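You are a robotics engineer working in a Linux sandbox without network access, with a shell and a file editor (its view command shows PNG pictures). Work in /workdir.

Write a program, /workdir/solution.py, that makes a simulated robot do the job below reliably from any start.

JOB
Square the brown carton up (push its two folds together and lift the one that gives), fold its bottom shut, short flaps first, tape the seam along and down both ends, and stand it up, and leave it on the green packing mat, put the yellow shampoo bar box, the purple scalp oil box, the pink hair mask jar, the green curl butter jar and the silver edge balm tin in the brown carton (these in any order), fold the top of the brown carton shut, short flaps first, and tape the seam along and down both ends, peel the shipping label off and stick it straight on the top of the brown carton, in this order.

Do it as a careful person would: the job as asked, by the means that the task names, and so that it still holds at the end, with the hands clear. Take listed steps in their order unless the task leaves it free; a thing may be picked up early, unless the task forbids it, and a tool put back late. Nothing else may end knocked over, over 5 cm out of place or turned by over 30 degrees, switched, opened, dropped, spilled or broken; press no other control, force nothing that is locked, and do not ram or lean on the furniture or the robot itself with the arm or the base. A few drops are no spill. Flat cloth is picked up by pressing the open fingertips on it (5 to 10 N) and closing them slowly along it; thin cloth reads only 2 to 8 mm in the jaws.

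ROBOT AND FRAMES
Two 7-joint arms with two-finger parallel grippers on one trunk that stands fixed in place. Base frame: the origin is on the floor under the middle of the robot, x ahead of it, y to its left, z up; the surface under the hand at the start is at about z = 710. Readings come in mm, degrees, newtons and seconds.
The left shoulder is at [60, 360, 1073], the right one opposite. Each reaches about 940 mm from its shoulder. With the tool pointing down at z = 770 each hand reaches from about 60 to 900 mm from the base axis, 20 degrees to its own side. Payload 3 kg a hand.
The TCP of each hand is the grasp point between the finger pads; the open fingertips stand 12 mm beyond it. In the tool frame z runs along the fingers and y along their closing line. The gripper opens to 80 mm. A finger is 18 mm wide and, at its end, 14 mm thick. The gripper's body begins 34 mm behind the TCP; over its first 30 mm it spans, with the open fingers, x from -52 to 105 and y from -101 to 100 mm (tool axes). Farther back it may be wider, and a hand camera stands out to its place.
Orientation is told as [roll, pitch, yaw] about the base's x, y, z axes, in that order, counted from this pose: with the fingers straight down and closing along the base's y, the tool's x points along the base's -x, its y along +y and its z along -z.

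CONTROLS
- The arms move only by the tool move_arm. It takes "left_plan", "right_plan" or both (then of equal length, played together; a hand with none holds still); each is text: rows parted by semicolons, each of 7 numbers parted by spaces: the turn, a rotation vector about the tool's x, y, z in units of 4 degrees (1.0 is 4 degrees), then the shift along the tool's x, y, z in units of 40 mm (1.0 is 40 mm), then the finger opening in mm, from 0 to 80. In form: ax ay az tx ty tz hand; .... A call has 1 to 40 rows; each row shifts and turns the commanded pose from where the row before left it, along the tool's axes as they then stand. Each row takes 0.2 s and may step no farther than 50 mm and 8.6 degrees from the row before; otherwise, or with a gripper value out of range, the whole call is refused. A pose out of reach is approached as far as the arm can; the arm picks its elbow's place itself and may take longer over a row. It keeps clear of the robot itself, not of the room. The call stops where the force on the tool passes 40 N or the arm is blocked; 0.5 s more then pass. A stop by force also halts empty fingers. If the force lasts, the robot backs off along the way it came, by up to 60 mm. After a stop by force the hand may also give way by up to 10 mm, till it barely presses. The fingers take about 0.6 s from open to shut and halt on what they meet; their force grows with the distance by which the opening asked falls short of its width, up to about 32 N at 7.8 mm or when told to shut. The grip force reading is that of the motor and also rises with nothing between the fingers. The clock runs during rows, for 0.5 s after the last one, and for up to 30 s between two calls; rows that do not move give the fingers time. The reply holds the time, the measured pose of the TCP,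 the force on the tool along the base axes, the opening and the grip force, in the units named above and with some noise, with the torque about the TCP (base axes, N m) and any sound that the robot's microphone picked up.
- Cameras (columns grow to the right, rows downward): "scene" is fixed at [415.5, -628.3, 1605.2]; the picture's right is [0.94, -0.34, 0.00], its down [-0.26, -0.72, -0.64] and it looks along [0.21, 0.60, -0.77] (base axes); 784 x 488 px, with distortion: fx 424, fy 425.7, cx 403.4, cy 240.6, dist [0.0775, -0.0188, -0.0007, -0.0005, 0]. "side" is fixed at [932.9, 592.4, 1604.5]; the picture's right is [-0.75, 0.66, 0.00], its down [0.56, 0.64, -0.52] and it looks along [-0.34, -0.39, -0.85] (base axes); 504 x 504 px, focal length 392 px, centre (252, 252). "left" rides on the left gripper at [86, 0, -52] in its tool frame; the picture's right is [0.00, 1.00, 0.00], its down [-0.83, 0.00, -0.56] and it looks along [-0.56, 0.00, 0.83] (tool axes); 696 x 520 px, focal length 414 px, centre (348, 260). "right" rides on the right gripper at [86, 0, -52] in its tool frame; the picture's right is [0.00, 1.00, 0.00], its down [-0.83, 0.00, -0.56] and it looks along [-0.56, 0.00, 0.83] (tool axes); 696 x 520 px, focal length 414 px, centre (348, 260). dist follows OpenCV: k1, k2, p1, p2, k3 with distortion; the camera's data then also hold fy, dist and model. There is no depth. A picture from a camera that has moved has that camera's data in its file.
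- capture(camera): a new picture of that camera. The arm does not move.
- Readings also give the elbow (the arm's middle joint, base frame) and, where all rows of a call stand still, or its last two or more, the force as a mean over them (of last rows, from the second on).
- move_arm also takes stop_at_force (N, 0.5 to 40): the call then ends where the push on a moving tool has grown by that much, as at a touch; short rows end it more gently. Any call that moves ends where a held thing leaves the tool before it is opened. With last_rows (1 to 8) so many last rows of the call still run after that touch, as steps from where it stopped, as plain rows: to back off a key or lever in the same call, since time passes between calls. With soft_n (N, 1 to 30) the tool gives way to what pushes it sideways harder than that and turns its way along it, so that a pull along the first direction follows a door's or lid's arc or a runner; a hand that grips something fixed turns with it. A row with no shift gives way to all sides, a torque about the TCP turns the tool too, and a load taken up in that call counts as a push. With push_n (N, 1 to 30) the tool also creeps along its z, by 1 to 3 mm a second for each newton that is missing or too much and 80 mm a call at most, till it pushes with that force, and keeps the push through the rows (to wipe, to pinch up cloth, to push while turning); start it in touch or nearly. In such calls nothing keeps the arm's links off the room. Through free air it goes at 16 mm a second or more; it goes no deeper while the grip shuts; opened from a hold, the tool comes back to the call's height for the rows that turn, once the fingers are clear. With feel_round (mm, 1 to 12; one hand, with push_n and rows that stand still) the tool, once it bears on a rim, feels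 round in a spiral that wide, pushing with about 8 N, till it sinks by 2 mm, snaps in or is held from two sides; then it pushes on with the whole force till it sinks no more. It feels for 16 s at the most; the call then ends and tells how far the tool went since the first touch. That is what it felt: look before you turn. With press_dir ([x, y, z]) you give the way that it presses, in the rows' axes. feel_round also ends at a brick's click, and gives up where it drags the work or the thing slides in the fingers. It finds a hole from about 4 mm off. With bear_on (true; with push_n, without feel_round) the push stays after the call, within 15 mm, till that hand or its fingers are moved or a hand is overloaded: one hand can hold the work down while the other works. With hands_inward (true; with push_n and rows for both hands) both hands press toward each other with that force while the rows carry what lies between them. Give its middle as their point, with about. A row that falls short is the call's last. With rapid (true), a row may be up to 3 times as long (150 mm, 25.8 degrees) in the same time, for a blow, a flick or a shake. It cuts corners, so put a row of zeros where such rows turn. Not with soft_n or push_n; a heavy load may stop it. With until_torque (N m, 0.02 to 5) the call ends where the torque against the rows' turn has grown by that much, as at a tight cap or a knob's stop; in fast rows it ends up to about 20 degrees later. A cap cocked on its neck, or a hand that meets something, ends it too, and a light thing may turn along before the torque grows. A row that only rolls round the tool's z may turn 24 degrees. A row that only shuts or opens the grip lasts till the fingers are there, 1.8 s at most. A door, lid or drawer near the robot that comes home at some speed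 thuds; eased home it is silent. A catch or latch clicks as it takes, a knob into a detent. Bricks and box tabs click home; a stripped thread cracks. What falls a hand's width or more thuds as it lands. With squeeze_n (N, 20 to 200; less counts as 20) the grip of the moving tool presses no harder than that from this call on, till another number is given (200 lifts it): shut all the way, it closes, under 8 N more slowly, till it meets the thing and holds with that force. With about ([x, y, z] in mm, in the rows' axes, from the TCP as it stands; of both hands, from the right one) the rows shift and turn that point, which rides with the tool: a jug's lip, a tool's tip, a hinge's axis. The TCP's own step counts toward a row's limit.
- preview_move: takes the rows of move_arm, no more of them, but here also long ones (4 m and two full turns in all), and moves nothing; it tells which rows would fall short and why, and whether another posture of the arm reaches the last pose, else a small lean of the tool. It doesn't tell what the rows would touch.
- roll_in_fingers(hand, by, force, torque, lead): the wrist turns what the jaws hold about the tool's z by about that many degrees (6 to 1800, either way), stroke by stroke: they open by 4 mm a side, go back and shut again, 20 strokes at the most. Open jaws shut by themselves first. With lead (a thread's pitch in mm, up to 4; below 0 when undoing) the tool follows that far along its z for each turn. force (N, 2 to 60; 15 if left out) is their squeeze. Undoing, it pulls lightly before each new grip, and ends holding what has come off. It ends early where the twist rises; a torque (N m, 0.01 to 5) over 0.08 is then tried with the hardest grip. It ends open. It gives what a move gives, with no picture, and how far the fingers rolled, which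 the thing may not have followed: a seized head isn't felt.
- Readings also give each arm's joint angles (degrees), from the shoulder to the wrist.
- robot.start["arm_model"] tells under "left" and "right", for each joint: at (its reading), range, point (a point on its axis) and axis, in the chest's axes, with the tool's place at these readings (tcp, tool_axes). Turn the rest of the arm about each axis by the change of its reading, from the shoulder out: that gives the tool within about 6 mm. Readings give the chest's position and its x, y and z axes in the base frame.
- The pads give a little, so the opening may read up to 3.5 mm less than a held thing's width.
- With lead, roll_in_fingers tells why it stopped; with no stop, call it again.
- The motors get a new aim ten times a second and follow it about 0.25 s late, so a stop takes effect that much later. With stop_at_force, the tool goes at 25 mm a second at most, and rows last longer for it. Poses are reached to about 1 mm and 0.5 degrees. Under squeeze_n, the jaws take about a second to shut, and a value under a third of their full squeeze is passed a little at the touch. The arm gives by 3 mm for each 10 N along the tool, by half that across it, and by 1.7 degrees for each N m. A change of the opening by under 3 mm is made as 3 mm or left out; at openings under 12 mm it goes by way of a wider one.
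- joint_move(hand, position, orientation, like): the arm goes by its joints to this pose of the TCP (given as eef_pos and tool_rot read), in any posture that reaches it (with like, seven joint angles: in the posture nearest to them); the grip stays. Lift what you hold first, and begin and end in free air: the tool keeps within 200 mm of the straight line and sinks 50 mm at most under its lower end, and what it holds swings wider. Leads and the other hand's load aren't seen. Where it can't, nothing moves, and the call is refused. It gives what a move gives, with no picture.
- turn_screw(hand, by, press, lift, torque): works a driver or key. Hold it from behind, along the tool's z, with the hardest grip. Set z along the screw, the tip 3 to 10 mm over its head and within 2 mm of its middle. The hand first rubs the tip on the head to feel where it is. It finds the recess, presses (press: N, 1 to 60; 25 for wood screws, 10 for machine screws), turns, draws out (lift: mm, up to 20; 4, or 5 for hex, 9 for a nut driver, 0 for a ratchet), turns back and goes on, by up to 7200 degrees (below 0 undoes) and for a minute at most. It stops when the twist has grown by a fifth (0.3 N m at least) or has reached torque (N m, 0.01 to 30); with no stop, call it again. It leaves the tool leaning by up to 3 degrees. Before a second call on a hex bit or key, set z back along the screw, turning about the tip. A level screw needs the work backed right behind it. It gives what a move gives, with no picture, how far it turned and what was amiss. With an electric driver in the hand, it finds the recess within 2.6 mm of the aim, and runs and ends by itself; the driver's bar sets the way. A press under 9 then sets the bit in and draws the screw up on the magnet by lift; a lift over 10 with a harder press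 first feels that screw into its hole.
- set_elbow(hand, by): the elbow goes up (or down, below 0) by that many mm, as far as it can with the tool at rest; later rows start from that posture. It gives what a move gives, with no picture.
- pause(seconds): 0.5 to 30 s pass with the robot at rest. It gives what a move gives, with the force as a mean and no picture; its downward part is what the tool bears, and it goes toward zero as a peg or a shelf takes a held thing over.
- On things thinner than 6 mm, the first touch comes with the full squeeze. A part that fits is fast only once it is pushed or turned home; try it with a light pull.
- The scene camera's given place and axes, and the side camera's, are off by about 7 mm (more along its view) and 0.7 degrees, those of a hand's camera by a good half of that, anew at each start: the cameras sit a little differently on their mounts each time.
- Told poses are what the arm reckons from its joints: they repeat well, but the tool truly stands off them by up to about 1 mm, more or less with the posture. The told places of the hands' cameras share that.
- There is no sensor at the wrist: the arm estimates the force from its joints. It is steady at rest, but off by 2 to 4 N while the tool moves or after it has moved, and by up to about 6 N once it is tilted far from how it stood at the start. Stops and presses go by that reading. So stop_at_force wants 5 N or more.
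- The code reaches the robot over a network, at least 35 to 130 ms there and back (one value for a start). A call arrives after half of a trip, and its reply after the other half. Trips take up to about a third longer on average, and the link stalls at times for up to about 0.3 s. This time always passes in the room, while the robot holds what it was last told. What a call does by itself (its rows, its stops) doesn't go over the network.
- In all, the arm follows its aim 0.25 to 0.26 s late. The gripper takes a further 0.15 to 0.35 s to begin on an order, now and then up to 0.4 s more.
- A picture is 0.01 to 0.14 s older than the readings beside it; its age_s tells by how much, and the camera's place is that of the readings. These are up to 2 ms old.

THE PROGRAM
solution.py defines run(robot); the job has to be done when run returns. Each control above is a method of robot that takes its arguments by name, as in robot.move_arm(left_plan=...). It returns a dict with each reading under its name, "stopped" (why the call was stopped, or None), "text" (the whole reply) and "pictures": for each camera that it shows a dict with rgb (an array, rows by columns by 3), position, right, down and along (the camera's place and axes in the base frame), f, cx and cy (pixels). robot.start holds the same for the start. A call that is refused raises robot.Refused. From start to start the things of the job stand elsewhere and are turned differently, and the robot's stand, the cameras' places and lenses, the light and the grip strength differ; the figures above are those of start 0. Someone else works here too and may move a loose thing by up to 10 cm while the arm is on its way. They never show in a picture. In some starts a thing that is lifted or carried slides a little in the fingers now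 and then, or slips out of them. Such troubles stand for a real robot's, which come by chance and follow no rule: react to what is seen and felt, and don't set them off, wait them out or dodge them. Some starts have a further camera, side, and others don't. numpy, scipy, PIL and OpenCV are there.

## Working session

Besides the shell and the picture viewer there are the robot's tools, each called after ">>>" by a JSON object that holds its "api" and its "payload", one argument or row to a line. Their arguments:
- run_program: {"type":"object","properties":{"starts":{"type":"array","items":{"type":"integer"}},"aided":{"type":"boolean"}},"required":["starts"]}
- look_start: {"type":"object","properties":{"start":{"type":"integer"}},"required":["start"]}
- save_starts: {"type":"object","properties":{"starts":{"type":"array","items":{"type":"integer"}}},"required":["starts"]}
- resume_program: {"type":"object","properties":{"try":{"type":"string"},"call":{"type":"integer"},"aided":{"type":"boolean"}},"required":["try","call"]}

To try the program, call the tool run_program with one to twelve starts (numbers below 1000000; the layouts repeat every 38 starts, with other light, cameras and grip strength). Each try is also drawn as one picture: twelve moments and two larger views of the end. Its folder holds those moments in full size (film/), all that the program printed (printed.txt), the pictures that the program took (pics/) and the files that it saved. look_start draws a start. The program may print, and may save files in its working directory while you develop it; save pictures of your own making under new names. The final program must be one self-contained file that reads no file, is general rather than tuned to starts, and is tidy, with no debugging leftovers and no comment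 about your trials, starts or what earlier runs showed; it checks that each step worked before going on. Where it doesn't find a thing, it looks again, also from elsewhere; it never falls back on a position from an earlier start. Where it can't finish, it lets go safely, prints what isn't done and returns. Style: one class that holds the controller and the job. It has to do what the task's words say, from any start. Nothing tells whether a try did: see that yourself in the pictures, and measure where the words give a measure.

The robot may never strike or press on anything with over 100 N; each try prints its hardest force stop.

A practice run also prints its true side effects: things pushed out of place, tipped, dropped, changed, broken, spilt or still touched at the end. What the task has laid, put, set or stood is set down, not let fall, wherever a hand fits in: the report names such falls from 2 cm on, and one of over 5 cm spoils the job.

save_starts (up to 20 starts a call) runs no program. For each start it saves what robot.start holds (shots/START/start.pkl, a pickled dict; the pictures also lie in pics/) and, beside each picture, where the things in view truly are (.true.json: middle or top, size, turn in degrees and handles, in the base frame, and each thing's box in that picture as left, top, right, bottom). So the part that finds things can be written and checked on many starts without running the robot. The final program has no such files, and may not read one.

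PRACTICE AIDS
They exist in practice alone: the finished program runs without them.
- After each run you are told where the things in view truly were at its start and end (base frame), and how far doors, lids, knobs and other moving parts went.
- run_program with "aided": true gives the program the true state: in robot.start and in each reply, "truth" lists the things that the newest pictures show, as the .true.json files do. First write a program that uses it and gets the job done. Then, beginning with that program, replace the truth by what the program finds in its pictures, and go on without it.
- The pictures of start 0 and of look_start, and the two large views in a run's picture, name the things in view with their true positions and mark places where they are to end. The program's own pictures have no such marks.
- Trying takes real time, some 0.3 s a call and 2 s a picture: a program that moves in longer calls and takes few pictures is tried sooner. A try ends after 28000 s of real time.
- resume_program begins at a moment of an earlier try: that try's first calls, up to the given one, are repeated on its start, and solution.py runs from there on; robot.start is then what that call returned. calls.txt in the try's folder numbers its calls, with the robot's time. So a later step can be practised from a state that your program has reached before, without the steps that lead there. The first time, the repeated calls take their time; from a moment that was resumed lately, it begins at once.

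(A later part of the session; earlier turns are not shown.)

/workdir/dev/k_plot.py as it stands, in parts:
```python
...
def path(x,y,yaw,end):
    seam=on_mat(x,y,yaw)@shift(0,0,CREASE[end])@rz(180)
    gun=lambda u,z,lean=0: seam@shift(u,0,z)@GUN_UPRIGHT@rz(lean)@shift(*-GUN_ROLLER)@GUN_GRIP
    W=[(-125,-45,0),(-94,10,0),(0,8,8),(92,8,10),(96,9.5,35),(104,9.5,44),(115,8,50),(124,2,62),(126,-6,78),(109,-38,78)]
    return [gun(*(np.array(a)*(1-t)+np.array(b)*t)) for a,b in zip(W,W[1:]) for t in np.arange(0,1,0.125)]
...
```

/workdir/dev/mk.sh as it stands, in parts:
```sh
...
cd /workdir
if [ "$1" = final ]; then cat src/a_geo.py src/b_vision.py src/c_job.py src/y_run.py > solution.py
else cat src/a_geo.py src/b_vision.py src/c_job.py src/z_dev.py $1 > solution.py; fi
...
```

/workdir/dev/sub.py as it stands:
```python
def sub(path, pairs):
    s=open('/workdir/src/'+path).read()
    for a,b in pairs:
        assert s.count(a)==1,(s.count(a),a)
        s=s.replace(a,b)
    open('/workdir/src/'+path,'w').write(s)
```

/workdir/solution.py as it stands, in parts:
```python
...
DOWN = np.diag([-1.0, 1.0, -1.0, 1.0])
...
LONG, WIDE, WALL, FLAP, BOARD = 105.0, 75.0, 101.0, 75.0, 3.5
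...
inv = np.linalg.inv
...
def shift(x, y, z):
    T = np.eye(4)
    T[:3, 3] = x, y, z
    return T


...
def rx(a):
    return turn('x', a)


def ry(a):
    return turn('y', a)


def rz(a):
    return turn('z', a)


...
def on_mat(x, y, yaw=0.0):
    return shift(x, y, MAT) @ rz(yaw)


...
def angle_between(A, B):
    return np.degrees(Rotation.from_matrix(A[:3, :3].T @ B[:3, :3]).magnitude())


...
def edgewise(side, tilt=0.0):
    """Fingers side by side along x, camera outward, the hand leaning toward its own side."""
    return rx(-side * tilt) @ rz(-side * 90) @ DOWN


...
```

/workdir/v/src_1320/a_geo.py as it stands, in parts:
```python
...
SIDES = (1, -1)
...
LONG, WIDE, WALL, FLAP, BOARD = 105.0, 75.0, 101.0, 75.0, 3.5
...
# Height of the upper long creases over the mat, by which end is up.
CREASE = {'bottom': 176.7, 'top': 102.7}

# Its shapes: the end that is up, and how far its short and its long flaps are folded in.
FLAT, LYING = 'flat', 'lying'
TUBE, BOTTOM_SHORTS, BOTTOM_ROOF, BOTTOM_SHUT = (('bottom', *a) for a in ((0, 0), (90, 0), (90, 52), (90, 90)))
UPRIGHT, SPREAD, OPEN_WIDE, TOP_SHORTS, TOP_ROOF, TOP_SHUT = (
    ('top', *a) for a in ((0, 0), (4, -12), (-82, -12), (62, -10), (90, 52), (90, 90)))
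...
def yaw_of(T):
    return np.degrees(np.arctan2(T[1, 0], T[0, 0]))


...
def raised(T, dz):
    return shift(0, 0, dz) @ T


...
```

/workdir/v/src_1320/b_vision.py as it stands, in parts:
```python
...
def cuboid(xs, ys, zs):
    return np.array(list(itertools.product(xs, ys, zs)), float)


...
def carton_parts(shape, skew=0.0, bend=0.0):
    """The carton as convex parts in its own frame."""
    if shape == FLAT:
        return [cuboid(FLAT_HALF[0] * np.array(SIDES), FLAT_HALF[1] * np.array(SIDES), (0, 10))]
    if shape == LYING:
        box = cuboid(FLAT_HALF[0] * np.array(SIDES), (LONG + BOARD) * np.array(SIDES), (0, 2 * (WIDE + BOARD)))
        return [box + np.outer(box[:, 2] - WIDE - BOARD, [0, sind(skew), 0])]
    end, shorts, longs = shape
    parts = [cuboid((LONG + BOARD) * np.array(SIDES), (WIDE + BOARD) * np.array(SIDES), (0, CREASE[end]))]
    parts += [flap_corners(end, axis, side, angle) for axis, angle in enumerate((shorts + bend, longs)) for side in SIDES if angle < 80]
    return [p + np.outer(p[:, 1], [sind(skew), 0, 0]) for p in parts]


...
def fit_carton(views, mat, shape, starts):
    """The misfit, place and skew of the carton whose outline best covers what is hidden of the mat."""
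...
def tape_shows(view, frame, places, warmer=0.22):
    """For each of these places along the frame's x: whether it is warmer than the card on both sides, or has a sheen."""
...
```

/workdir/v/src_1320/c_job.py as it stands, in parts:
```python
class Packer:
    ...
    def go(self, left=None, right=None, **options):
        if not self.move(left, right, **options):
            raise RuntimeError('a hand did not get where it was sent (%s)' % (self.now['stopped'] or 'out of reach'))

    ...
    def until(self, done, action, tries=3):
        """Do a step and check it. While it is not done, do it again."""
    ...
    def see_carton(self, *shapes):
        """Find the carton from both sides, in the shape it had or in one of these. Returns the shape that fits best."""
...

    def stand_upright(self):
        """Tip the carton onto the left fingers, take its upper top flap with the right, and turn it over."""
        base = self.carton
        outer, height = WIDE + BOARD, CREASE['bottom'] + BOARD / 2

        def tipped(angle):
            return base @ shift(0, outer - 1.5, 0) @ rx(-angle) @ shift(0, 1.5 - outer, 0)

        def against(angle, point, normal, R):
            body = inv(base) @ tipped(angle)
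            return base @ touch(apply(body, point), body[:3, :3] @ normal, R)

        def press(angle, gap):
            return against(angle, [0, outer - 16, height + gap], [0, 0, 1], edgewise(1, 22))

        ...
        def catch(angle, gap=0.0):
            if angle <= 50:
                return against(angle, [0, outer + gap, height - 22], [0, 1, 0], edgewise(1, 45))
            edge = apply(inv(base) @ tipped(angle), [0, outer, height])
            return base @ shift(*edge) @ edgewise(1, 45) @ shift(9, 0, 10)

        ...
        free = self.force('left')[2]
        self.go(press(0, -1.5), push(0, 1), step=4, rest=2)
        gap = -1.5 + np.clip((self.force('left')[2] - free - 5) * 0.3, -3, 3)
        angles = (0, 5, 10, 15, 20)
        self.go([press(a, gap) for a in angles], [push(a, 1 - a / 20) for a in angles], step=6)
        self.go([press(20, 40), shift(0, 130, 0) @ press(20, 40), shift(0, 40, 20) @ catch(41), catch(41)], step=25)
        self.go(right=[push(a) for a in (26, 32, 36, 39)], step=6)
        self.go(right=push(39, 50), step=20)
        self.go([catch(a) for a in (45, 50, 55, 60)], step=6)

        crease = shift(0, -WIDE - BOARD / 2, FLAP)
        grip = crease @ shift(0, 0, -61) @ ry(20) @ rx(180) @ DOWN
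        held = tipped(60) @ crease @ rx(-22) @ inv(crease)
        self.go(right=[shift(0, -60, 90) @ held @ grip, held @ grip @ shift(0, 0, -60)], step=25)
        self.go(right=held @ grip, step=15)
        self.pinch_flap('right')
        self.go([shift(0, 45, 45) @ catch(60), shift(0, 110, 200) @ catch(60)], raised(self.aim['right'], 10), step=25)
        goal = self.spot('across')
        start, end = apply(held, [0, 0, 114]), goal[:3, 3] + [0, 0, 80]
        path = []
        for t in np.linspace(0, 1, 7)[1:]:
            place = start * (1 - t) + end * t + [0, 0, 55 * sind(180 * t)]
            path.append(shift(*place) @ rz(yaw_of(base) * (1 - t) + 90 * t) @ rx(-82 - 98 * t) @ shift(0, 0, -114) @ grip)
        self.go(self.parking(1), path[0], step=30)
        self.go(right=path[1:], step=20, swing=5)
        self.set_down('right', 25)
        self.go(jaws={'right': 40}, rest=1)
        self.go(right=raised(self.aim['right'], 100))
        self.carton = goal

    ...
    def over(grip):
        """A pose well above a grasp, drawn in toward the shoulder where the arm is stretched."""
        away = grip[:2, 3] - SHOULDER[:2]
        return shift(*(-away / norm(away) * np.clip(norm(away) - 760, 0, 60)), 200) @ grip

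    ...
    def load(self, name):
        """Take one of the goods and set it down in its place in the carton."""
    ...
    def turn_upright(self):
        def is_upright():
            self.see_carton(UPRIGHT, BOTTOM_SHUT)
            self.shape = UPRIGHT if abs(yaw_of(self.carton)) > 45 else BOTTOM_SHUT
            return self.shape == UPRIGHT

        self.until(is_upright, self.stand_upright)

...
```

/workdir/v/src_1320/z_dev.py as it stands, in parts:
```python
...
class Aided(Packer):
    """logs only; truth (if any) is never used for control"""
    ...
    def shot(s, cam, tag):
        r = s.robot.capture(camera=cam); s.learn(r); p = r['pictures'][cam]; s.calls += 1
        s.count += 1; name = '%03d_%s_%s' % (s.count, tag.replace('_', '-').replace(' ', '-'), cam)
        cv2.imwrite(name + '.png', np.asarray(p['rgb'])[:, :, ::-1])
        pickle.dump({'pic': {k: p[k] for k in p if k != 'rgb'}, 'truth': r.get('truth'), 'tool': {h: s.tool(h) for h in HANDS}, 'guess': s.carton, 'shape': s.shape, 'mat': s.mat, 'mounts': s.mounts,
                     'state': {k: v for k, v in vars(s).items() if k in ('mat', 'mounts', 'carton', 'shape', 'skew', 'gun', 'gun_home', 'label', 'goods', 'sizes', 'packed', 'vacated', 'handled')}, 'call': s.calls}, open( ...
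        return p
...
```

```bash
cd /workdir; sed -n 204,262p runs/092_start172/log.txt | sed -E 's/ (bbf|fbf|lbf|rbf|lw|rw|btf|ftf|ltf|rtf)=-?[0-9]+//g' | cut -c1-200; echo; sed -n 272,292p runs/092_start177/log.txt | sed -E 's/ (bbf|fbf|lbf|rbf|lw|rw|btf|ftf|ltf|rtf)=-?[0-9]+//g' | cut -c1-200; python - <<'E'
import pickle,glob
for r in ('172','177'):
    for f in sorted(glob.glob('/workdir/runs/092_start%s/*.pkl'%r))[52:]:
        d=pickle.load(open(f,'rb'))
        for t in d['truth'] or []:
            if 'pink' in t['name']: print(f[-32:],t['centre'],t.get('tilt'),t.get('box'))
E
```

```text
TROUBLE a hand did not get where it was sent (stopped in row 4 (left hand): the held thing left the tool; the commanded pose is now the measured one) [('load', 1639), ('carry', 1871), ('carry', 1584)]
 407 #216 draw_clear:885     [562,386,792] F[1,1,1] M0.08 o0.0 | [617,-190,1032] F[1,0,0] M0.22 o80.0 C[568,42,764] y87 t90 
 408 #217 draw_clear:893     [562,386,792] F[1,1,1] M0.08 o29.9 | [616,-190,1032] F[1,-1,0] M0.22 o80.0 C[568,42,764] y87 t90 
 409 #218 draw_clear:894     [568,385,822] F[0,1,1] M0.0 o29.9 | [616,-198,1061] F[0,0,0] M0.11 o80.0 C[568,42,764] y87 t90 
 411 #219 draw_clear:895     [568,386,990] F[0,1,0] M-0.02 o29.9 | [616,-198,1061] F[1,-1,0] M0.17 o80.0 C[568,42,764] y87 t90 
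 414 #220 step_back:921      [615,276,1030] F[0,0,0] M-0.25 o79.8 | [616,-193,1031] F[1,0,1] M0.17 o80.0 C[568,42,764] y87 t90 
LOOK 43 ('top', -82, -12) [644,41] 87.7 skew -2 off [0,0] 0 C[568,42,764] y87 t90
 417 #223 is_packed:1659     [664,40,981] F[1,1,1] M-0.14 o79.8 | [615,-193,1032] F[-1,-1,1] M0.03 o80.0 C[568,42,764] y87 t90 
 420 #225 step_back:920      [665,40,990] F[1,0,0] M-0.19 o79.8 | [616,-193,1032] F[0,-1,1] M0.03 o80.0 C[568,42,764] y87 t90 
 423 #226 step_back:921      [615,276,1030] F[1,1,-1] M0.08 o79.8 | [616,-192,1032] F[1,-1,1] M0.14 o80.0 C[568,42,764] y87 t90 
 426 #227 seek:1026          [553,405,985] F[-1,0,1] M-0.22 o79.8 | [615,-193,1032] F[1,-1,0] M0.1 o80.0 C[568,42,764] y87 t90 
SEEK 45 silver tin 1 [585,388,738] 0 tilt 0 ((50, 50, 28),) err [1.0,-0.5]
 430 #229 pick:1597          [586,390,783] F[-1,1,-1] M-0.11 o79.8 | [616,-193,1032] F[0,0,0] M0.11 o80.0 C[568,42,764] y87 t90 
 432 #230 pick:1598          [586,389,738] F[0,0,1] M-0.1 o79.8 | [615,-193,1032] F[0,-1,0] M0.1 o80.0 C[568,42,764] y87 t90 
 434 #231 pick:1601          [586,389,738] F[0,0,1] M-0.09 o48.1 | [615,-193,1032] F[0,-1,0] M0.11 o80.0 C[568,42,764] y87 t90 
 436 #232 carry:1584         [662,296,808] F[0,1,-1] M-0.05 o48.1 | [615,-193,1032] F[0,0,1] M0.16 o80.0 C[568,42,764] y87 t90 
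FOLLOW [0.0,0.0] 0.0
 439 #234 load:1641          [650,-18,864] F[1,0,0] M-0.02 o47.6 | [615,-193,1032] F[1,-1,1] M0.11 o80.0 C[568,42,764] y87 t90 
 441 #235 load:1642          [650,-16,797] F[0,0,-1] M0.05 o47.6 | [615,-193,1032] F[1,-1,1] M0.11 o80.0 C[568,42,764] y87 t90 
 443 #236 load:1643          [650,-16,768] F[1,1,-1] M0.03 o47.6 | [615,-193,1032] F[0,-1,1] M0.08 o80.0 C[568,42,764] y87 t90 stopped in row 7 (left hand): the force on the tool changed by as much as
 444 #237 load:1646          [650,-17,768] F[1,1,-1] M0.04 o57.7 | [615,-193,1032] F[1,-2,1] M0.09 o80.0 C[568,42,764] y87 t90 
 446 #238 load:1648          [648,-17,970] F[1,0,0] M-0.03 o57.7 | [616,-193,1032] F[1,-2,1] M0.1 o80.0 C[568,42,764] y87 t90 
 447 #239 step_back:920      [648,-17,990] F[0,0,0] M0.03 o57.7 | [616,-193,1032] F[2,-1,0] M0.19 o80.0 C[568,42,764] y87 t90 
 450 #240 step_back:921      [613,276,1030] F[0,0,0] M-0.07 o79.5 | [615,-193,1032] F[1,-2,0] M0.11 o80.0 C[568,42,764] y87 t90 
LOOK 48 ('top', -82, -12) [645,40] 87.2 skew -2 off [0,0] -0 C[568,42,764] y87 t90
 454 #243 seek:1026          [646,551,985] F[-1,0,0] M-0.13 o79.5 | [615,-193,1032] F[0,-1,1] M0.1 o80.0 C[568,42,764] y87 t90 
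SEEK 49 yellow box 1 [678,551,740] 34 tilt 0 ((68, 50, 30),) err [1.2,-0.8]
 458 #245 pick:1597          [678,552,785] F[0,1,0] M-0.22 o79.5 | [615,-193,1032] F[1,-1,1] M0.1 o80.0 C[568,42,764] y87 t90 
 461 #246 pick:1598          [677,551,740] F[0,1,-1] M-0.12 o79.5 | [615,-193,1032] F[1,-2,1] M0.13 o80.0 C[568,42,764] y87 t90 
 463 #247 pick:1601          [677,551,740] F[0,1,-1] M-0.12 o49.6 | [615,-193,1032] F[1,-2,0] M0.13 o80.0 C[568,42,764] y87 t90 
 467 #248 carry:1584         [664,295,810] F[1,1,0] M-0.05 o49.6 | [615,-193,1032] F[1,-1,0] M0.19 o80.0 C[568,42,764] y87 t90 
FOLLOW [0.0,0.0] 0.0
 470 #250 load:1641          [654,99,867] F[-1,2,-1] M-0.16 o49.6 | [615,-193,1032] F[1,-1,0] M0.21 o80.0 C[568,42,764] y87 t90 
 471 #251 load:1642          [654,98,797] F[0,2,0] M-0.09 o49.6 | [615,-193,1032] F[0,-2,0] M0.17 o80.0 C[568,42,764] y87 t90 
 473 #252 load:1643          [654,98,768] F[1,2,0] M0.01 o49.6 | [615,-193,1032] F[0,-2,0] M0.11 o80.0 C[567,42,764] y87 t90 stopped in row 7 (left hand): the force on the tool changed by as much as w
 474 #253 load:1646          [654,98,768] F[1,2,1] M0.02 o57.7 | [615,-193,1032] F[0,-1,0] M0.09 o80.0 C[567,42,764] y87 t90 
 477 #254 load:1648          [655,98,970] F[-1,1,-1] M-0.13 o57.7 | [615,-193,1032] F[1,-2,0] M0.22 o80.0 C[567,42,764] y87 t90 
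 478 #255 step_back:920      [655,97,990] F[0,1,0] M-0.03 o57.7 | [615,-193,1032] F[1,-2,0] M0.16 o80.0 C[567,42,764] y87 t90 
 481 #256 step_back:921      [615,275,1030] F[-1,-1,0] M-0.1 o79.5 | [615,-192,1032] F[1,0,0] M0.15 o80.0 C[567,42,764] y87 t90 
LOOK 52 ('top', -82, -12) [644,40] 87.2 skew -2 off [-1,0] 0 C[567,42,764] y87 t90
 484 #259 seek:1026          [760,365,985] F[0,1,1] M-0.14 o79.5 | [615,-193,1032] F[0,-1,0] M0.13 o80.0 C[567,42,764] y87 t90 
SEEK 53 pink jar 1 [852,364,752] 0 tilt 0 ((52, 52, 42),) err [0.0,-0.5]
 489 #261 pick:1597          [851,366,797] F[0,0,0] M-0.2 o79.5 | [615,-193,1032] F[1,-1,0] M0.21 o80.0 C[567,42,764] y87 t90 
 491 #262 pick:1598          [851,366,752] F[1,1,1] M0.15 o79.5 | [615,-193,1032] F[1,-2,0] M0.18 o80.0 C[567,42,764] y87 t90 
 493 #263 pick:1601          [851,365,752] F[1,1,1] M0.12 o50.5 | [615,-193,1032] F[1,-1,0] M0.19 o80.0 C[567,42,764] y87 t90 
 494 #264 carry:1875         [851,365,930] F[0,0,0] M0.13 o50.5 | [615,-193,1032] F[0,-1,0] M0.21 o80.0 C[567,42,764] y87 t90 
 500 #265 carry:1876         [617,480,864] F[0,2,2] M-0.51 o50.5 | [615,-193,1032] F[2,-1,1] M0.25 o80.0 C[567,42,764] y87 t90 left hand out of reach, approached as far as the arm can: row 24 (row 24:
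      q [-5,80,-13,26,-1,139,-15] [2,6,12,118,15,54,-85]
TROUBLE a hand did not get where it was sent (out of reach) [('load', 1639), ('carry', 1876)]
 502 #266 draw_clear:885     [617,480,864] F[0,2,2] M-0.51 o50.5 | [615,-193,1032] F[2,-1,0] M0.28 o80.0 C[567,42,764] y87 t90 
 504 #267 set_down:870       [615,480,836] F[1,2,2] M-0.39 o50.5 | [615,-193,1032] F[2,-1,0] M0.24 o80.0 C[567,42,764] y87 t90 left hand out of reach, approached as far as the arm can: row 8 (row 8: t
      q [-4,82,-14,26,1,137,-15] [2,6,12,118,15,54,-85]
 505 #268 draw_clear:893     [615,480,836] F[1,2,3] M-0.38 o79.5 | [615,-193,1032] F[1,-1,0] M0.21 o80.0 C[567,42,764] y87 t90 
 506 #269 draw_clear:894     [615,480,837] F[0,1,3] M-0.38 o79.5 | [615,-196,1041] F[1,-1,0] M0.26 o80.0 C[567,42,764] y87 t90 left hand out of reach, approached as far as the arm can: row 1 (row 1: t
      q [-4,83,-14,25,1,138,-15] [2,6,11,117,15,55,-85]
 508 #270 draw_clear:895     [615,480,989] F[0,2,2] M-0.35 o79.5 | [615,-195,1042] F[1,0,2] M0.17 o80.0 C[567,42,764] y87 t90 
 513 #271 step_back:921      [614,276,1029] F[1,0,-1] M0.03 o79.5 | [614,-195,1032] F[2,0,0] M0.23 o80.0 C[567,42,764] y87 t90 
LOOK 55 ('top', -82, -12) [644,40] 87.2 skew -2 off [0,0] 0 C[567,42,764] y87 t90
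 516 #274 is_packed:1659     [663,38,983] F[1,1,0] M-0.01 o79.5 | [614,-194,1031] F[2,-2,1] M0.12 o80.0 C[567,42,764] y87 t90 

SEEK 60 pink jar 1 [380,73,752] 0 tilt 0 ((52, 52, 42),) err [0.0,2.3]
 555 #284 pick:1597          [379,73,797] F[-1,0,1] M-0.29 o80.1 | [569,-284,1031] F[1,1,-2] M0.17 o79.8 C[521,-51,765] y88 t90 
 557 #285 pick:1598          [380,73,753] F[1,0,0] M-0.01 o80.1 | [569,-284,1031] F[2,0,-2] M0.21 o79.8 C[521,-51,765] y88 t90 
 560 #286 pick:1601          [380,73,752] F[1,0,0] M-0.02 o50.4 | [569,-284,1031] F[2,0,-2] M0.19 o79.8 C[521,-51,765] y88 t90 
 561 #287 carry:1875         [381,74,930] F[-1,-1,0] M-0.36 o50.4 | [569,-284,1030] F[0,-1,-4] M0.02 o79.8 C[521,-51,765] y88 t90 
 565 #288 carry:1876         [620,273,860] F[1,-2,-1] M-0.16 o50.4 | [569,-284,1031] F[0,-1,-2] M-0.01 o79.8 C[521,-51,765] y88 t90 left hand out of reach, approached as far as the arm can: row 18 (ro
      q [6,79,1,27,7,140,9] [18,-4,-13,130,16,54,-94]
TROUBLE a hand did not get where it was sent (out of reach) [('load', 1639), ('carry', 1876)]
 567 #289 draw_clear:885     [620,273,860] F[1,-2,-1] M-0.14 o50.4 | [569,-284,1030] F[0,-1,-2] M-0.01 o79.8 C[521,-51,765] y88 t90 
 569 #290 set_down:870       [618,274,829] F[2,-1,0] M-0.19 o50.4 | [569,-284,1031] F[0,-1,-2] M-0.01 o79.8 C[521,-51,765] y88 t90 left hand out of reach, approached as far as the arm can: row 9 (row 
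      q [3,82,9,26,0,137,10] [18,-4,-13,130,16,54,-94]
 571 #291 draw_clear:893     [618,274,829] F[2,-1,1] M-0.2 o80.1 | [569,-284,1031] F[0,-1,-2] M0.0 o79.8 C[521,-51,765] y88 t90 
 572 #292 draw_clear:894     [618,274,830] F[3,0,1] M-0.06 o80.1 | [568,-287,1040] F[2,0,-2] M0.17 o79.8 C[521,-51,765] y88 t90 left hand out of reach, approached as far as the arm can: row 1 (row 1: 
      q [4,83,9,24,0,138,10] [18,-4,-13,129,16,55,-94]
 573 #293 draw_clear:895     [618,274,991] F[2,-2,1] M-0.16 o80.1 | [569,-287,1040] F[0,0,-2] M0.02 o79.8 C[521,-51,765] y88 t90 
 577 #294 step_back:921      [570,189,1030] F[-1,1,0] M-0.26 o80.1 | [569,-281,1030] F[0,0,-2] M-0.04 o79.8 C[521,-51,765] y88 t90 
LOOK 62 ('top', -82, -12) [599,-47] 88.0 skew -2 off [0,0] -0 C[521,-51,765] y88 t90
 581 #297 is_packed:1659     [620,-48,983] F[0,0,0] M-0.12 o80.1 | [569,-281,1030] F[0,1,-1] M-0.07 o79.8 C[521,-51,765] y88 t90 
 584 #299 step_back:920      [620,-48,991] F[0,-1,1] M-0.19 o80.1 | [569,-281,1030] F[0,1,-1] M-0.06 o79.8 C[521,-51,765] y88 t90 
 587 #300 step_back:921      [569,188,1030] F[-1,0,1] M-0.35 o80.1 | [569,-281,1030] F[2,0,-3] M0.14 o79.8 C[521,-51,765] y88 t90 
 590 #301 seek:1026          [350,73,985] F[0,1,0] M-0.05 o80.1 | [569,-281,1030] F[0,1,0] M-0.01 o79.8 C[521,-51,765] y88 t90 
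s/092_start172/053_seek_left.pkl [852.0, 365.0, 731.0] 0 None
start172/054_see-carton_left.pkl [598.0, 480.0, 742.0] 53 None
tart172/055_see-carton_right.pkl [598.0, 480.0, 742.0] 53 None
_start172/056_is-packed_left.pkl [598.0, 480.0, 742.0] 53 None
s/092_start172/057_seek_left.pkl [598.0, 480.0, 742.0] 53 None
s/092_start172/058_seek_left.pkl [598.0, 480.0, 742.0] 53 None
s/092_start172/059_seek_left.pkl [598.0, 480.0, 742.0] 53 None
s/092_start172/060_seek_left.pkl [598.0, 480.0, 742.0] 53 None
s/092_start172/061_seek_left.pkl [598.0, 480.0, 742.0] 53 None
s/092_start172/062_seek_left.pkl [598.0, 480.0, 742.0] 53 None
s/092_start172/063_seek_left.pkl [598.0, 480.0, 742.0] 53 None
s/092_start172/064_seek_left.pkl [598.0, 480.0, 742.0] 53 None
s/092_start172/065_seek_left.pkl [598.0, 480.0, 742.0] 53 None
s/092_start172/066_seek_left.pkl [598.0, 480.0, 742.0] 53 None
s/092_start172/067_seek_left.pkl [598.0, 480.0, 742.0] 53 None
s/092_start172/068_seek_left.pkl [598.0, 480.0, 742.0] 53 None
s/092_start172/069_seek_left.pkl [598.0, 480.0, 742.0] 53 None
s/092_start172/070_seek_left.pkl [598.0, 480.0, 742.0] 53 None
s/092_start172/071_seek_left.pkl [598.0, 480.0, 742.0] 53 None
s/092_start172/072_seek_left.pkl [598.0, 480.0, 742.0] 53 None
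s/092_start172/073_seek_left.pkl [598.0, 480.0, 742.0] 53 None
s/092_start172/074_seek_left.pkl [598.0, 480.0, 742.0] 53 None
s/092_start172/075_seek_left.pkl [598.0, 480.0, 742.0] 53 None
start172/076_see-carton_left.pkl [598.0, 480.0, 742.0] 53 None
tart172/077_see-carton_right.pkl [598.0, 480.0, 742.0] 53 None
_start172/078_is-packed_left.pkl [598.0, 480.0, 742.0] 53 None
s/092_start172/079_seek_left.pkl [598.0, 480.0, 742.0] 53 None
s/092_start172/080_seek_left.pkl [598.0, 480.0, 742.0] 53 None
s/092_start172/081_seek_left.pkl [598.0, 480.0, 742.0] 53 None
s/092_start172/082_seek_left.pkl [598.0, 480.0, 742.0] 53 None
s/092_start172/083_seek_left.pkl [598.0, 480.0, 742.0] 53 None
s/092_start172/084_seek_left.pkl [598.0, 480.0, 742.0] 53 None
s/092_start172/085_seek_left.pkl [598.0, 480.0, 742.0] 53 None
s/092_start172/086_seek_left.pkl [598.0, 480.0, 742.0] 53 None
s/092_start172/087_seek_left.pkl [598.0, 480.0, 742.0] 53 None
s/092_start172/088_seek_left.pkl [598.0, 480.0, 742.0] 53 None
s/092_start172/089_seek_left.pkl [598.0, 480.0, 742.0] 53 None
s/092_start172/090_seek_left.pkl [598.0, 480.0, 742.0] 53 None
s/092_start172/091_seek_left.pkl [598.0, 480.0, 742.0] 53 None
s/092_start172/092_seek_left.pkl [598.0, 480.0, 742.0] 53 None
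s/092_start172/093_seek_left.pkl [598.0, 480.0, 742.0] 53 None
s/092_start172/094_seek_left.pkl [598.0, 480.0, 742.0] 53 None
s/092_start172/095_seek_left.pkl [598.0, 480.0, 742.0] 53 None
s/092_start172/096_seek_left.pkl [598.0, 480.0, 742.0] 53 None
s/092_start172/097_seek_left.pkl [598.0, 480.0, 742.0] 53 None
start172/098_see-carton_left.pkl [598.0, 480.0, 742.0] 53 None
tart172/099_see-carton_right.pkl [598.0, 480.0, 742.0] 53 None
_start172/100_is-packed_left.pkl [598.0, 480.0, 742.0] 53 None
s/092_start172/101_seek_left.pkl [598.0, 480.0, 742.0] 53 None
s/092_start172/102_seek_left.pkl [598.0, 480.0, 742.0] 53 None
s/092_start172/103_seek_left.pkl [598.0, 480.0, 742.0] 53 None
s/092_start172/104_seek_left.pkl [598.0, 480.0, 742.0] 53 None
s/092_start172/105_seek_left.pkl [598.0, 480.0, 742.0] 53 None
s/092_start172/106_seek_left.pkl [598.0, 480.0, 742.0] 53 None
s/092_start172/107_seek_left.pkl [598.0, 480.0, 742.0] 53 None
s/092_start172/108_seek_left.pkl [598.0, 480.0, 742.0] 53 None
s/092_start172/109_seek_left.pkl [598.0, 480.0, 742.0] 53 None
s/092_start172/110_seek_left.pkl [598.0, 480.0, 742.0] 53 None
s/092_start172/111_seek_left.pkl [598.0, 480.0, 742.0] 53 None
s/092_start172/112_seek_left.pkl [598.0, 480.0, 742.0] 53 None
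s/092_start172/113_seek_left.pkl [598.0, 480.0, 742.0] 53 None
s/092_start172/114_seek_left.pkl [598.0, 480.0, 742.0] 53 None
s/092_start172/115_seek_left.pkl [598.0, 480.0, 742.0] 53 None
s/092_start172/116_seek_left.pkl [598.0, 480.0, 742.0] 53 None
s/092_start172/117_seek_left.pkl [598.0, 480.0, 742.0] 53 None
s/092_start172/118_seek_left.pkl [598.0, 480.0, 742.0] 53 None
s/092_start172/119_seek_left.pkl [598.0, 480.0, 742.0] 53 None
s/092_start172/120_seek_left.pkl [598.0, 480.0, 742.0] 53 None
s/092_start172/121_seek_left.pkl [598.0, 480.0, 742.0] 53 None
s/092_start172/122_seek_left.pkl [598.0, 480.0, 742.0] 53 None
start172/123_see-carton_left.pkl [598.0, 480.0, 742.0] 53 None
tart172/124_see-carton_right.pkl [598.0, 480.0, 742.0] 53 None
_start172/125_is-packed_left.pkl [598.0, 480.0, 742.0] 53 None
s/092_start172/126_end_scene.pkl [598.0, 480.0, 742.0] 53 None
t177/053_follow-carton_right.pkl [380.0, 71.0, 731.0] 0 None
start177/054_see-carton_left.pkl [380.0, 71.0, 731.0] 0 None
tart177/055_see-carton_right.pkl [380.0, 71.0, 731.0] 0 None
s/092_start177/056_seek_left.pkl [380.0, 71.0, 731.0] 0 None
t177/057_follow-carton_right.pkl [380.0, 71.0, 731.0] 0 None
start177/058_see-carton_left.pkl [380.0, 71.0, 731.0] 0 None
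tart177/059_see-carton_right.pkl [380.0, 71.0, 731.0] 0 None
s/092_start177/060_seek_left.pkl [380.0, 71.0, 731.0] 0 None
start177/061_see-carton_left.pkl [601.0, 274.0, 742.0] 53 None
tart177/062_see-carton_right.pkl [601.0, 274.0, 742.0] 53 None
_start177/063_is-packed_left.pkl [601.0, 274.0, 742.0] 53 None
s/092_start177/064_seek_left.pkl [601.0, 274.0, 742.0] 53 None
s/092_start177/065_seek_left.pkl [601.0, 274.0, 742.0] 53 None
s/092_start177/066_seek_left.pkl [601.0, 274.0, 742.0] 53 None
s/092_start177/067_seek_left.pkl [601.0, 274.0, 742.0] 53 None
s/092_start177/068_seek_left.pkl [601.0, 274.0, 742.0] 53 None
s/092_start177/069_seek_left.pkl [601.0, 274.0, 742.0] 53 None
s/092_start177/070_seek_left.pkl [601.0, 274.0, 742.0] 53 None
s/092_start177/071_seek_left.pkl [601.0, 274.0, 742.0] 53 None
s/092_start177/072_seek_left.pkl [601.0, 274.0, 742.0] 53 None
s/092_start177/073_seek_left.pkl [601.0, 274.0, 742.0] 53 None
s/092_start177/074_seek_left.pkl [601.0, 274.0, 742.0] 53 None
s/092_start177/075_seek_left.pkl [601.0, 274.0, 742.0] 53 None
s/092_start177/076_seek_left.pkl [601.0, 274.0, 742.0] 53 None
s/092_start177/077_seek_left.pkl [601.0, 274.0, 742.0] 53 None
s/092_start177/078_seek_left.pkl [601.0, 274.0, 742.0] 53 None
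s/092_start177/079_seek_left.pkl [601.0, 274.0, 742.0] 53 None
s/092_start177/080_seek_left.pkl [601.0, 274.0, 742.0] 53 None
s/092_start177/081_seek_left.pkl [601.0, 274.0, 742.0] 53 None
s/092_start177/082_seek_left.pkl [601.0, 274.0, 742.0] 53 None
start177/083_see-carton_left.pkl [601.0, 274.0, 742.0] 53 None
tart177/084_see-carton_right.pkl [601.0, 274.0, 742.0] 53 None
_start177/085_is-packed_left.pkl [601.0, 274.0, 742.0] 53 None
s/092_start177/086_seek_left.pkl [601.0, 274.0, 742.0] 53 None
s/092_start177/087_seek_left.pkl [601.0, 274.0, 742.0] 53 None
s/092_start177/088_seek_left.pkl [601.0, 274.0, 742.0] 53 None
s/092_start177/089_seek_left.pkl [601.0, 274.0, 742.0] 53 None
s/092_start177/090_seek_left.pkl [601.0, 274.0, 742.0] 53 None
s/092_start177/091_seek_left.pkl [601.0, 274.0, 742.0] 53 None
s/092_start177/092_seek_left.pkl [601.0, 274.0, 742.0] 53 None
s/092_start177/093_seek_left.pkl [601.0, 274.0, 742.0] 53 None
s/092_start177/094_seek_left.pkl [601.0, 274.0, 742.0] 53 None
s/092_start177/095_seek_left.pkl [601.0, 274.0, 742.0] 53 None
s/092_start177/096_seek_left.pkl [601.0, 274.0, 742.0] 53 None
s/092_start177/097_seek_left.pkl [601.0, 274.0, 742.0] 53 None
s/092_start177/098_seek_left.pkl [601.0, 274.0, 742.0] 53 None
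s/092_start177/099_seek_left.pkl [601.0, 274.0, 742.0] 53 None
s/092_start177/100_seek_left.pkl [601.0, 274.0, 742.0] 53 None
s/092_start177/101_seek_left.pkl [601.0, 274.0, 742.0] 53 None
s/092_start177/102_seek_left.pkl [601.0, 274.0, 742.0] 53 None
s/092_start177/103_seek_left.pkl [601.0, 274.0, 742.0] 53 None
s/092_start177/104_seek_left.pkl [601.0, 274.0, 742.0] 53 None
s/092_start177/105_seek_left.pkl [601.0, 274.0, 742.0] 53 None
s/092_start177/106_seek_left.pkl [601.0, 274.0, 742.0] 53 None
s/092_start177/107_seek_left.pkl [601.0, 274.0, 742.0] 53 None
start177/108_see-carton_left.pkl [601.0, 274.0, 742.0] 53 None
tart177/109_see-carton_right.pkl [601.0, 274.0, 742.0] 53 None
_start177/110_is-packed_left.pkl [601.0, 274.0, 742.0] 53 None
s/092_start177/111_seek_left.pkl [601.0, 274.0, 742.0] 53 None
s/092_start177/112_seek_left.pkl [601.0, 274.0, 742.0] 53 None
s/092_start177/113_seek_left.pkl [601.0, 274.0, 742.0] 53 None
s/092_start177/114_seek_left.pkl [601.0, 274.0, 742.0] 53 None
s/092_start177/115_seek_left.pkl [601.0, 274.0, 742.0] 53 None
s/092_start177/116_seek_left.pkl [601.0, 274.0, 742.0] 53 None
s/092_start177/117_seek_left.pkl [601.0, 274.0, 742.0] 53 None
s/092_start177/118_seek_left.pkl [601.0, 274.0, 742.0] 53 None
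s/092_start177/119_seek_left.pkl [601.0, 274.0, 742.0] 53 None
s/092_start177/120_seek_left.pkl [601.0, 274.0, 742.0] 53 None
s/092_start177/121_seek_left.pkl [601.0, 274.0, 742.0] 53 None
s/092_start177/122_seek_left.pkl [601.0, 274.0, 742.0] 53 None
s/092_start177/123_seek_left.pkl [601.0, 274.0, 742.0] 53 None
s/092_start177/124_seek_left.pkl [601.0, 274.0, 742.0] 53 None
s/092_start177/125_seek_left.pkl [601.0, 274.0, 742.0] 53 None
s/092_start177/126_seek_left.pkl [601.0, 274.0, 742.0] 53 None
s/092_start177/127_seek_left.pkl [601.0, 274.0, 742.0] 53 None
s/092_start177/128_seek_left.pkl [601.0, 274.0, 742.0] 53 None
s/092_start177/129_seek_left.pkl [601.0, 274.0, 742.0] 53 None
start177/130_see-carton_left.pkl [601.0, 274.0, 742.0] 53 None
tart177/131_see-carton_right.pkl [601.0, 274.0, 742.0] 53 None
_start177/132_is-packed_left.pkl [601.0, 274.0, 742.0] 53 None
s/092_start177/133_end_scene.pkl [601.0, 274.0, 742.0] 53 None
```

```bash
cd /workdir; cat dev/sub.py; python - <<'E'
import sys; sys.path.insert(0,'dev')
from sub import sub
sub('a_geo.py',[("FLAT, LYING = 'flat', 'lying'","FLAT, LYING, ON_SIDE = 'flat', 'lying', 'on its side'")])
sub('b_vision.py',[("""    end, shorts, longs = shape
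    parts = [cuboid((LONG""","""    if shape == ON_SIDE:
        return [cuboid((LONG + BOARD) * np.array(SIDES), HEIGHT / 2 * np.array(SIDES), (0, 2 * (WIDE + BOARD)))]
    end, shorts, longs = shape
    parts = [cuboid((LONG""")])
sub('a_geo.py',[("CREASE = {'bottom': 176.7, 'top': 102.7}\n","CREASE = {'bottom': 176.7, 'top': 102.7}\nHEIGHT = CREASE['bottom'] + BOARD / 2\n")])
E
dev/mk.sh; cat > dev/y8.py <<'E'
import sys; sys.path.insert(0,'/workdir/dev')
from y1 import *
def test(fl):
    fr=glob.glob(fl.rsplit('/',1)[0]+'/%03d_see-carton_right.pkl'%(int(fl.rsplit('/',1)[1][:3])+1))[0]
    (a,d),(b,_)=load(fl),load(fr)
    out=[]
    for sh in (UPRIGHT,BOTTOM_SHUT,ON_SIDE):
        m,T,sk=fit_carton([a,b],d['mat'],sh,[d['guess']]); out.append('%.4f (%.0f,%.0f,%.0f)'%(m,*T[:2,3],yaw_of(T)))
        if sh==BOTTOM_SHUT: seam=np.any([tape_shows(v, raised(T, HEIGHT), range(-95, 96, 19)) for v in (a,b)], 0).mean()
    print(fl[-40:-20],d['shape'],*out,'%.2f'%seam)
test('/workdir/runs/092_start179/029_see-carton_left.pkl')
for r in sorted(glob.glob('/workdir/runs/092_start1*'))[:9]:
    n=0
    for f in sorted(glob.glob(r+'/*see-carton_left.pkl')):
        d=pickle.load(open(f,'rb'))
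        if d['shape'] in (BOTTOM_ROOF,BOTTOM_SHUT) and int(f.rsplit('/',1)[1][:3])>22: test(f)
E
python dev/y8.py
```

```text
def sub(path, pairs):
    s=open('/workdir/src/'+path).read()
    for a,b in pairs:
        assert s.count(a)==1,(s.count(a),a)
        s=s.replace(a,b)
    open('/workdir/src/'+path,'w').write(s)
uns/092_start179/029 ('bottom', 90, 90) 0.0255 (638,192,-2) 0.0246 (638,192,-3) 0.0128 (634,186,-4) 0.00
uns/092_start169/029 ('bottom', 90, 52) 0.0127 (626,-56,1) 0.0110 (627,-57,1) 0.0390 (630,-66,2) 1.00
uns/092_start169/035 ('bottom', 90, 90) 0.0138 (600,-55,89) 0.0184 (600,-55,89) 0.0580 (610,-55,88) 0.09
uns/092_start170/028 ('bottom', 90, 52) 0.0117 (643,-17,-0) 0.0117 (643,-17,-0) 0.0407 (636,-11,4) 1.00
uns/092_start170/034 ('bottom', 90, 90) 0.0129 (650,-1,90) 0.0188 (650,-1,90) 0.0564 (648,-1,97) 0.27
uns/092_start171/025 ('bottom', 90, 52) 0.0126 (623,-56,-1) 0.0114 (624,-56,-1) 0.0417 (624,-52,-6) 1.00
uns/092_start171/031 ('bottom', 90, 90) 0.0133 (601,-54,89) 0.0193 (601,-54,89) 0.0623 (598,-53,98) 0.27
uns/092_start172/027 ('bottom', 90, 52) 0.0118 (661,22,-1) 0.0080 (660,23,-0) 0.0324 (655,22,-6) 1.00
uns/092_start172/033 ('bottom', 90, 90) 0.0099 (650,46,89) 0.0150 (649,46,91) 0.0369 (640,46,90) 0.36
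uns/092_start173/037 ('bottom', 90, 52) 0.0127 (621,-64,-1) 0.0117 (622,-64,-0) 0.0409 (625,-72,2) 1.00
uns/092_start173/043 ('bottom', 90, 90) 0.0128 (600,-108,89) 0.0180 (600,-108,89) 0.0580 (598,-108,97) 0.18
uns/092_start174/024 ('bottom', 90, 52) 0.0120 (627,-60,0) 0.0100 (628,-60,0) 0.0387 (631,-64,-1) 1.00
uns/092_start174/030 ('bottom', 90, 90) 0.0142 (602,-57,89) 0.0201 (601,-57,88) 0.0623 (600,-58,97) 0.27
uns/092_start175/025 ('bottom', 90, 52) 0.0099 (640,84,0) 0.0099 (642,85,-0) 0.0369 (638,84,-10) 1.00
uns/092_start175/031 ('bottom', 90, 90) 0.0134 (648,100,89) 0.0192 (648,100,90) 0.0537 (645,101,98) 0.27
uns/092_start176/028 ('bottom', 90, 52) 0.0143 (623,-61,-2) 0.0131 (624,-60,-2) 0.0412 (627,-56,-6) 1.00
uns/092_start176/034 ('bottom', 90, 90) 0.0177 (600,-57,90) 0.0227 (600,-57,90) 0.0736 (585,-57,90) 0.36
uns/092_start177/023 ('bottom', 90, 52) 0.0105 (626,-56,2) 0.0085 (627,-55,1) 0.0372 (630,-64,1) 1.00
uns/092_start177/029 ('bottom', 90, 90) 0.0109 (602,-51,98) 0.0132 (602,-52,98) 0.0516 (612,-50,98) 0.27
```

```bash
cd /workdir; python - <<'E'
import sys; sys.path.insert(0,'dev')
from sub import sub
sub('c_job.py',[
('''    def stand_upright(self):
        """Tip the carton onto the left fingers, take its upper top flap with the right, and turn it over."""
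        base = self.carton
        outer, height = WIDE + BOARD, CREASE['bottom'] + BOARD / 2
''','''    def tip_over(self):
        """Tip the carton onto the left fingers. Returns its frame as it then leans."""
        base = self.carton
        outer = WIDE + BOARD
'''),
("[0, outer - 16, height + gap]","[0, outer - 16, HEIGHT + gap]"),
("[0, outer + gap, height - 22]","[0, outer + gap, HEIGHT - 22]"),
("[0, outer, height])","[0, outer, HEIGHT])"),
('''        self.go([catch(a) for a in (45, 50, 55, 60)], step=6)

        crease = shift(0, -WIDE - BOARD / 2, FLAP)
        grip = crease @ shift(0, 0, -61) @ ry(20) @ rx(180) @ DOWN
        held = tipped(60) @ crease @ rx(-22) @ inv(crease)
''','''        self.go([catch(a) for a in (45, 50, 55, 60)], step=6)
        return tipped(60)

    def stand_upright(self):
        """Take the carton by its upper top flap, as it leans or as it lies if it has fallen, and turn it over."""
        crease = shift(0, -WIDE - BOARD / 2, FLAP)
        grip = crease @ shift(0, 0, -61) @ ry(20) @ rx(180) @ DOWN
        if self.shape == ON_SIDE:
            held = self.carton @ shift(0, -HEIGHT / 2, WIDE + BOARD) @ rx(-90)
            self.go(right=shift(0, -60, 170) @ held @ crease @ rx(-45) @ rz(180) @ ry(180) @ edgewise(-1))
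        else:
            held = self.tip_over() @ crease @ rx(-22) @ inv(crease)
'''),
("self.go([shift(0, 45, 45) @ catch(60), shift(0, 110, 200) @ catch(60)], raised(self.aim['right'], 10), step=25)",
 "self.go([shift(0, 45, 45) @ self.aim['left'], shift(0, 110, 200) @ self.aim['left']], raised(self.aim['right'], 10), step=25)"),
("rz(yaw_of(base) * (1 - t) + 90 * t)","rz(yaw_of(self.carton) * (1 - t) + 90 * t)"),
('''            self.see_carton(UPRIGHT, BOTTOM_SHUT)
            self.shape = UPRIGHT if abs(yaw_of(self.carton)) > 45 else BOTTOM_SHUT
''','''            if self.see_carton(UPRIGHT, BOTTOM_SHUT, ON_SIDE) != ON_SIDE:
                self.shape = UPRIGHT if abs(yaw_of(self.carton)) > 45 else BOTTOM_SHUT
'''),
])
E
dev/mk.sh; python - <<'E'
import sys; sys.path.insert(0,'/workdir')
from solution import *
np.set_printoptions(precision=2,suppress=True)
C=on_mat(634,186,-4)
crease = shift(0, -WIDE - BOARD / 2, FLAP)
grip = crease @ shift(0, 0, -61) @ ry(20) @ rx(180) @ DOWN
held = C @ shift(0, -HEIGHT / 2, WIDE + BOARD) @ rx(-90)
print(held@grip); print(edgewise(-1,14)); print(edgewise(-1,45)); print(angle_between(held@grip,edgewise(-1,14)),angle_between(held@grip,edgewise(-1,45)))
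E
sed -n 1,3p runs/092_start179/calls.txt; sed -n 158,166p runs/092_start179/calls.txt | cut -c1-150
```

```text
[[ -0.91   0.     0.41 628.75]
 [  0.41  -0.     0.91 110.96]
 [  0.     1.     0.   867.25]
 [  0.     0.     0.     1.  ]]
[[-0.   -1.    0.    0.  ]
 [-0.97  0.    0.24  0.  ]
 [-0.24  0.   -0.97  0.  ]
 [ 0.    0.    0.    1.  ]]
[[-0.   -1.    0.    0.  ]
 [-0.71  0.    0.71  0.  ]
 [-0.71  0.   -0.71  0.  ]
 [ 0.    0.    0.    1.  ]]
125.93195832035029 108.71228180316916
1 2.4 s move_arm
2 2.5 s capture
3 4.9 s move_arm
158 312.7 s move_arm
159 313.9 s move_arm
160 315.4 s move_arm
161 319.6 s move_arm
162 319.7 s capture
163 319.8 s capture
164 322.1 s move_arm
165 323.7 s move_arm
166 325.3 s move_arm
```

```bash
cd /workdir; python - <<'E'
import sys; sys.path.insert(0,'dev')
from sub import sub
sub('c_job.py',[("            self.go(right=shift(0, -60, 170) @ held @ crease @ rx(-45) @ rz(180) @ ry(180) @ edgewise(-1))\n","")])
E
cat > dev/x11.py <<'E'
def run(robot):
    b = Aided(robot); b.__dict__.update(pickle.load(open('/workdir/runs/092_start179/029_see-carton_left.pkl', 'rb'))['state']); b.mat_views = [0] * 20
    b.see_carton(UPRIGHT, BOTTOM_SHUT, ON_SIDE); print(b.shape)
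    b.turn_upright(); print(b.shape, b.carton[:2, 3])
    b.until(lambda: b.see_carton() == SPREAD, b.spread_longs); print(b.shape)
    b.shot('scene', 'end')
E
dev/mk.sh dev/x11.py
```

```text
(no output)
```

>>> {"api": "resume_program", "payload": {
  "try": "092_start179",
  "call": 160,
  "aided": true
}}

```text
start 179: the program ran to its end; ended at 379 s after 32 calls; force stops 1, the hardest at 40 N; side effects: none; picture: runs/093_start179/film.png
truly, at the start (base frame, mm): brown carton middle [644.0, 168.0, 714.0], turned -92.0 degrees; green packing mat top [660.0, 155.0, 712.0], turned -90.0 degrees; yellow shampoo bar box middle [501.0, 569.0, 725.0], turned 0.0 degrees; brown carton inside top [600.0, 170.0, 790.0], turned -92.0 degrees; purple scalp oil box middle [795.0, 533.0, 727.0], turned -126.0 degrees; pink hair mask jar middle [468.0, 83.0, 731.0], turned 42.0 degrees; green curl butter jar middle [440.0, 397.0, 731.0], turned 169.0 degrees; silver edge balm tin middle [681.0, 483.0, 724.0], turned 90.0 degrees; shipping label middle [592.0, -295.0, 785.0], turned -95.0 degrees; brown carton back bottom flap middle [551.0, 21.0, 723.0], turned to 0.0 degrees (shut 90.0, open 0.0); brown carton right bottom flap middle [554.0, -9.0, 716.0], turned to -0.0 degrees (shut 90.0, open 0.0); brown carton back wall middle [640.0, 19.0, 723.0], turned to 178.0 degrees (shut 90.0, open 0.0); brown carton right wall middle [639.0, -12.0, 716.0], turned to 2.0 degrees (shut 90.0, open 0.0); red tape gun middle [698.0, -148.0, 739.0], turned -2.0 degrees; brown carton back top flap middle [728.0, 16.0, 723.0], turned to 0.0 degrees (shut 90.0, open 0.0); brown carton front bottom flap middle [556.0, 171.0, 714.0], turned to 0.0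 degrees (shut 90.0, open 0.0)
truly, at the end (base frame, mm): brown carton middle [575.0, 92.0, 764.0], turned 90.0 degrees; green packing mat top [660.0, 155.0, 712.0], turned -90.0 degrees; yellow shampoo bar box middle [501.0, 569.0, 725.0], turned 0.0 degrees; brown carton inside top [651.0, 92.0, 720.0], turned 90.0 degrees; purple scalp oil box middle [795.0, 533.0, 727.0], turned -126.0 degrees; pink hair mask jar middle [468.0, 83.0, 731.0], turned 42.0 degrees; green curl butter jar middle [440.0, 397.0, 731.0], turned 169.0 degrees; silver edge balm tin middle [681.0, 483.0, 724.0], turned 90.0 degrees; shipping label middle [592.0, -295.0, 785.0], turned -95.0 degrees; brown carton right top flap middle [651.0, 202.0, 849.0], turned to 0.0 degrees (shut 90.0, open 0.0); brown carton left top flap middle [652.0, -11.0, 849.0], turned to 0.0 degrees (shut 90.0, open 0.0); brown carton right wall middle [651.0, 202.0, 764.0], turned to 87.4 degrees (shut 90.0, open 0.0); brown carton front top flap middle [567.0, 92.0, 852.0], turned to -11.5 degrees (shut 90.0, open 0.0); brown carton left wall middle [652.0, -11.0, 764.0], turned to 87.4 degrees (shut 90.0, open 0.0); red tape gun middle [701.0, -156.0, 739.0], turned -2.0 degrees; brown carton back top flap middle [736.0, 99.0, 852.0], turned to -11.6 degrees (shut 90.0, open 0.0)
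truly, parts that move: brown carton back bottom flap turns from 90 (shut) to 0 (open) degrees: 0 at the start, -1.4 to 90.3 on the way, 90.2 at the end; brown carton right bottom flap turns from 90 (shut) to 0 (open) degrees: -0 at the start, -0 to 155 on the way, 89.9 at the end; brown carton back wall turns from 90 (shut) to 0 (open) degrees: 178 at the start, 45 to 178 on the way, 92.6 at the end; brown carton right wall turns from 90 (shut) to 0 (open) degrees: 2 at the start, 2 to 135 on the way, 87.4 at the end; brown carton back top flap turns from 90 (shut) to 0 (open) degrees: 0 at the start, -34.4 to 3 on the way, -11.6 at the end; brown carton front bottom flap turns from 90 (shut) to 0 (open) degrees: 0 at the start, -1.3 to 90.3 on the way, 90.2 at the end; brown carton left bottom flap turns from 90 (shut) to 0 (open) degrees: 0 at the start, 0 to 150.2 on the way, 89.9 at the end; brown carton left wall turns from 90 (shut) to 0 (open) degrees: 2 at the start, 2 to 135 on the way, 87.4 at the end
on its side
('top', 0, 0) [651.          94.14620303]
('top', 4, -12)
```

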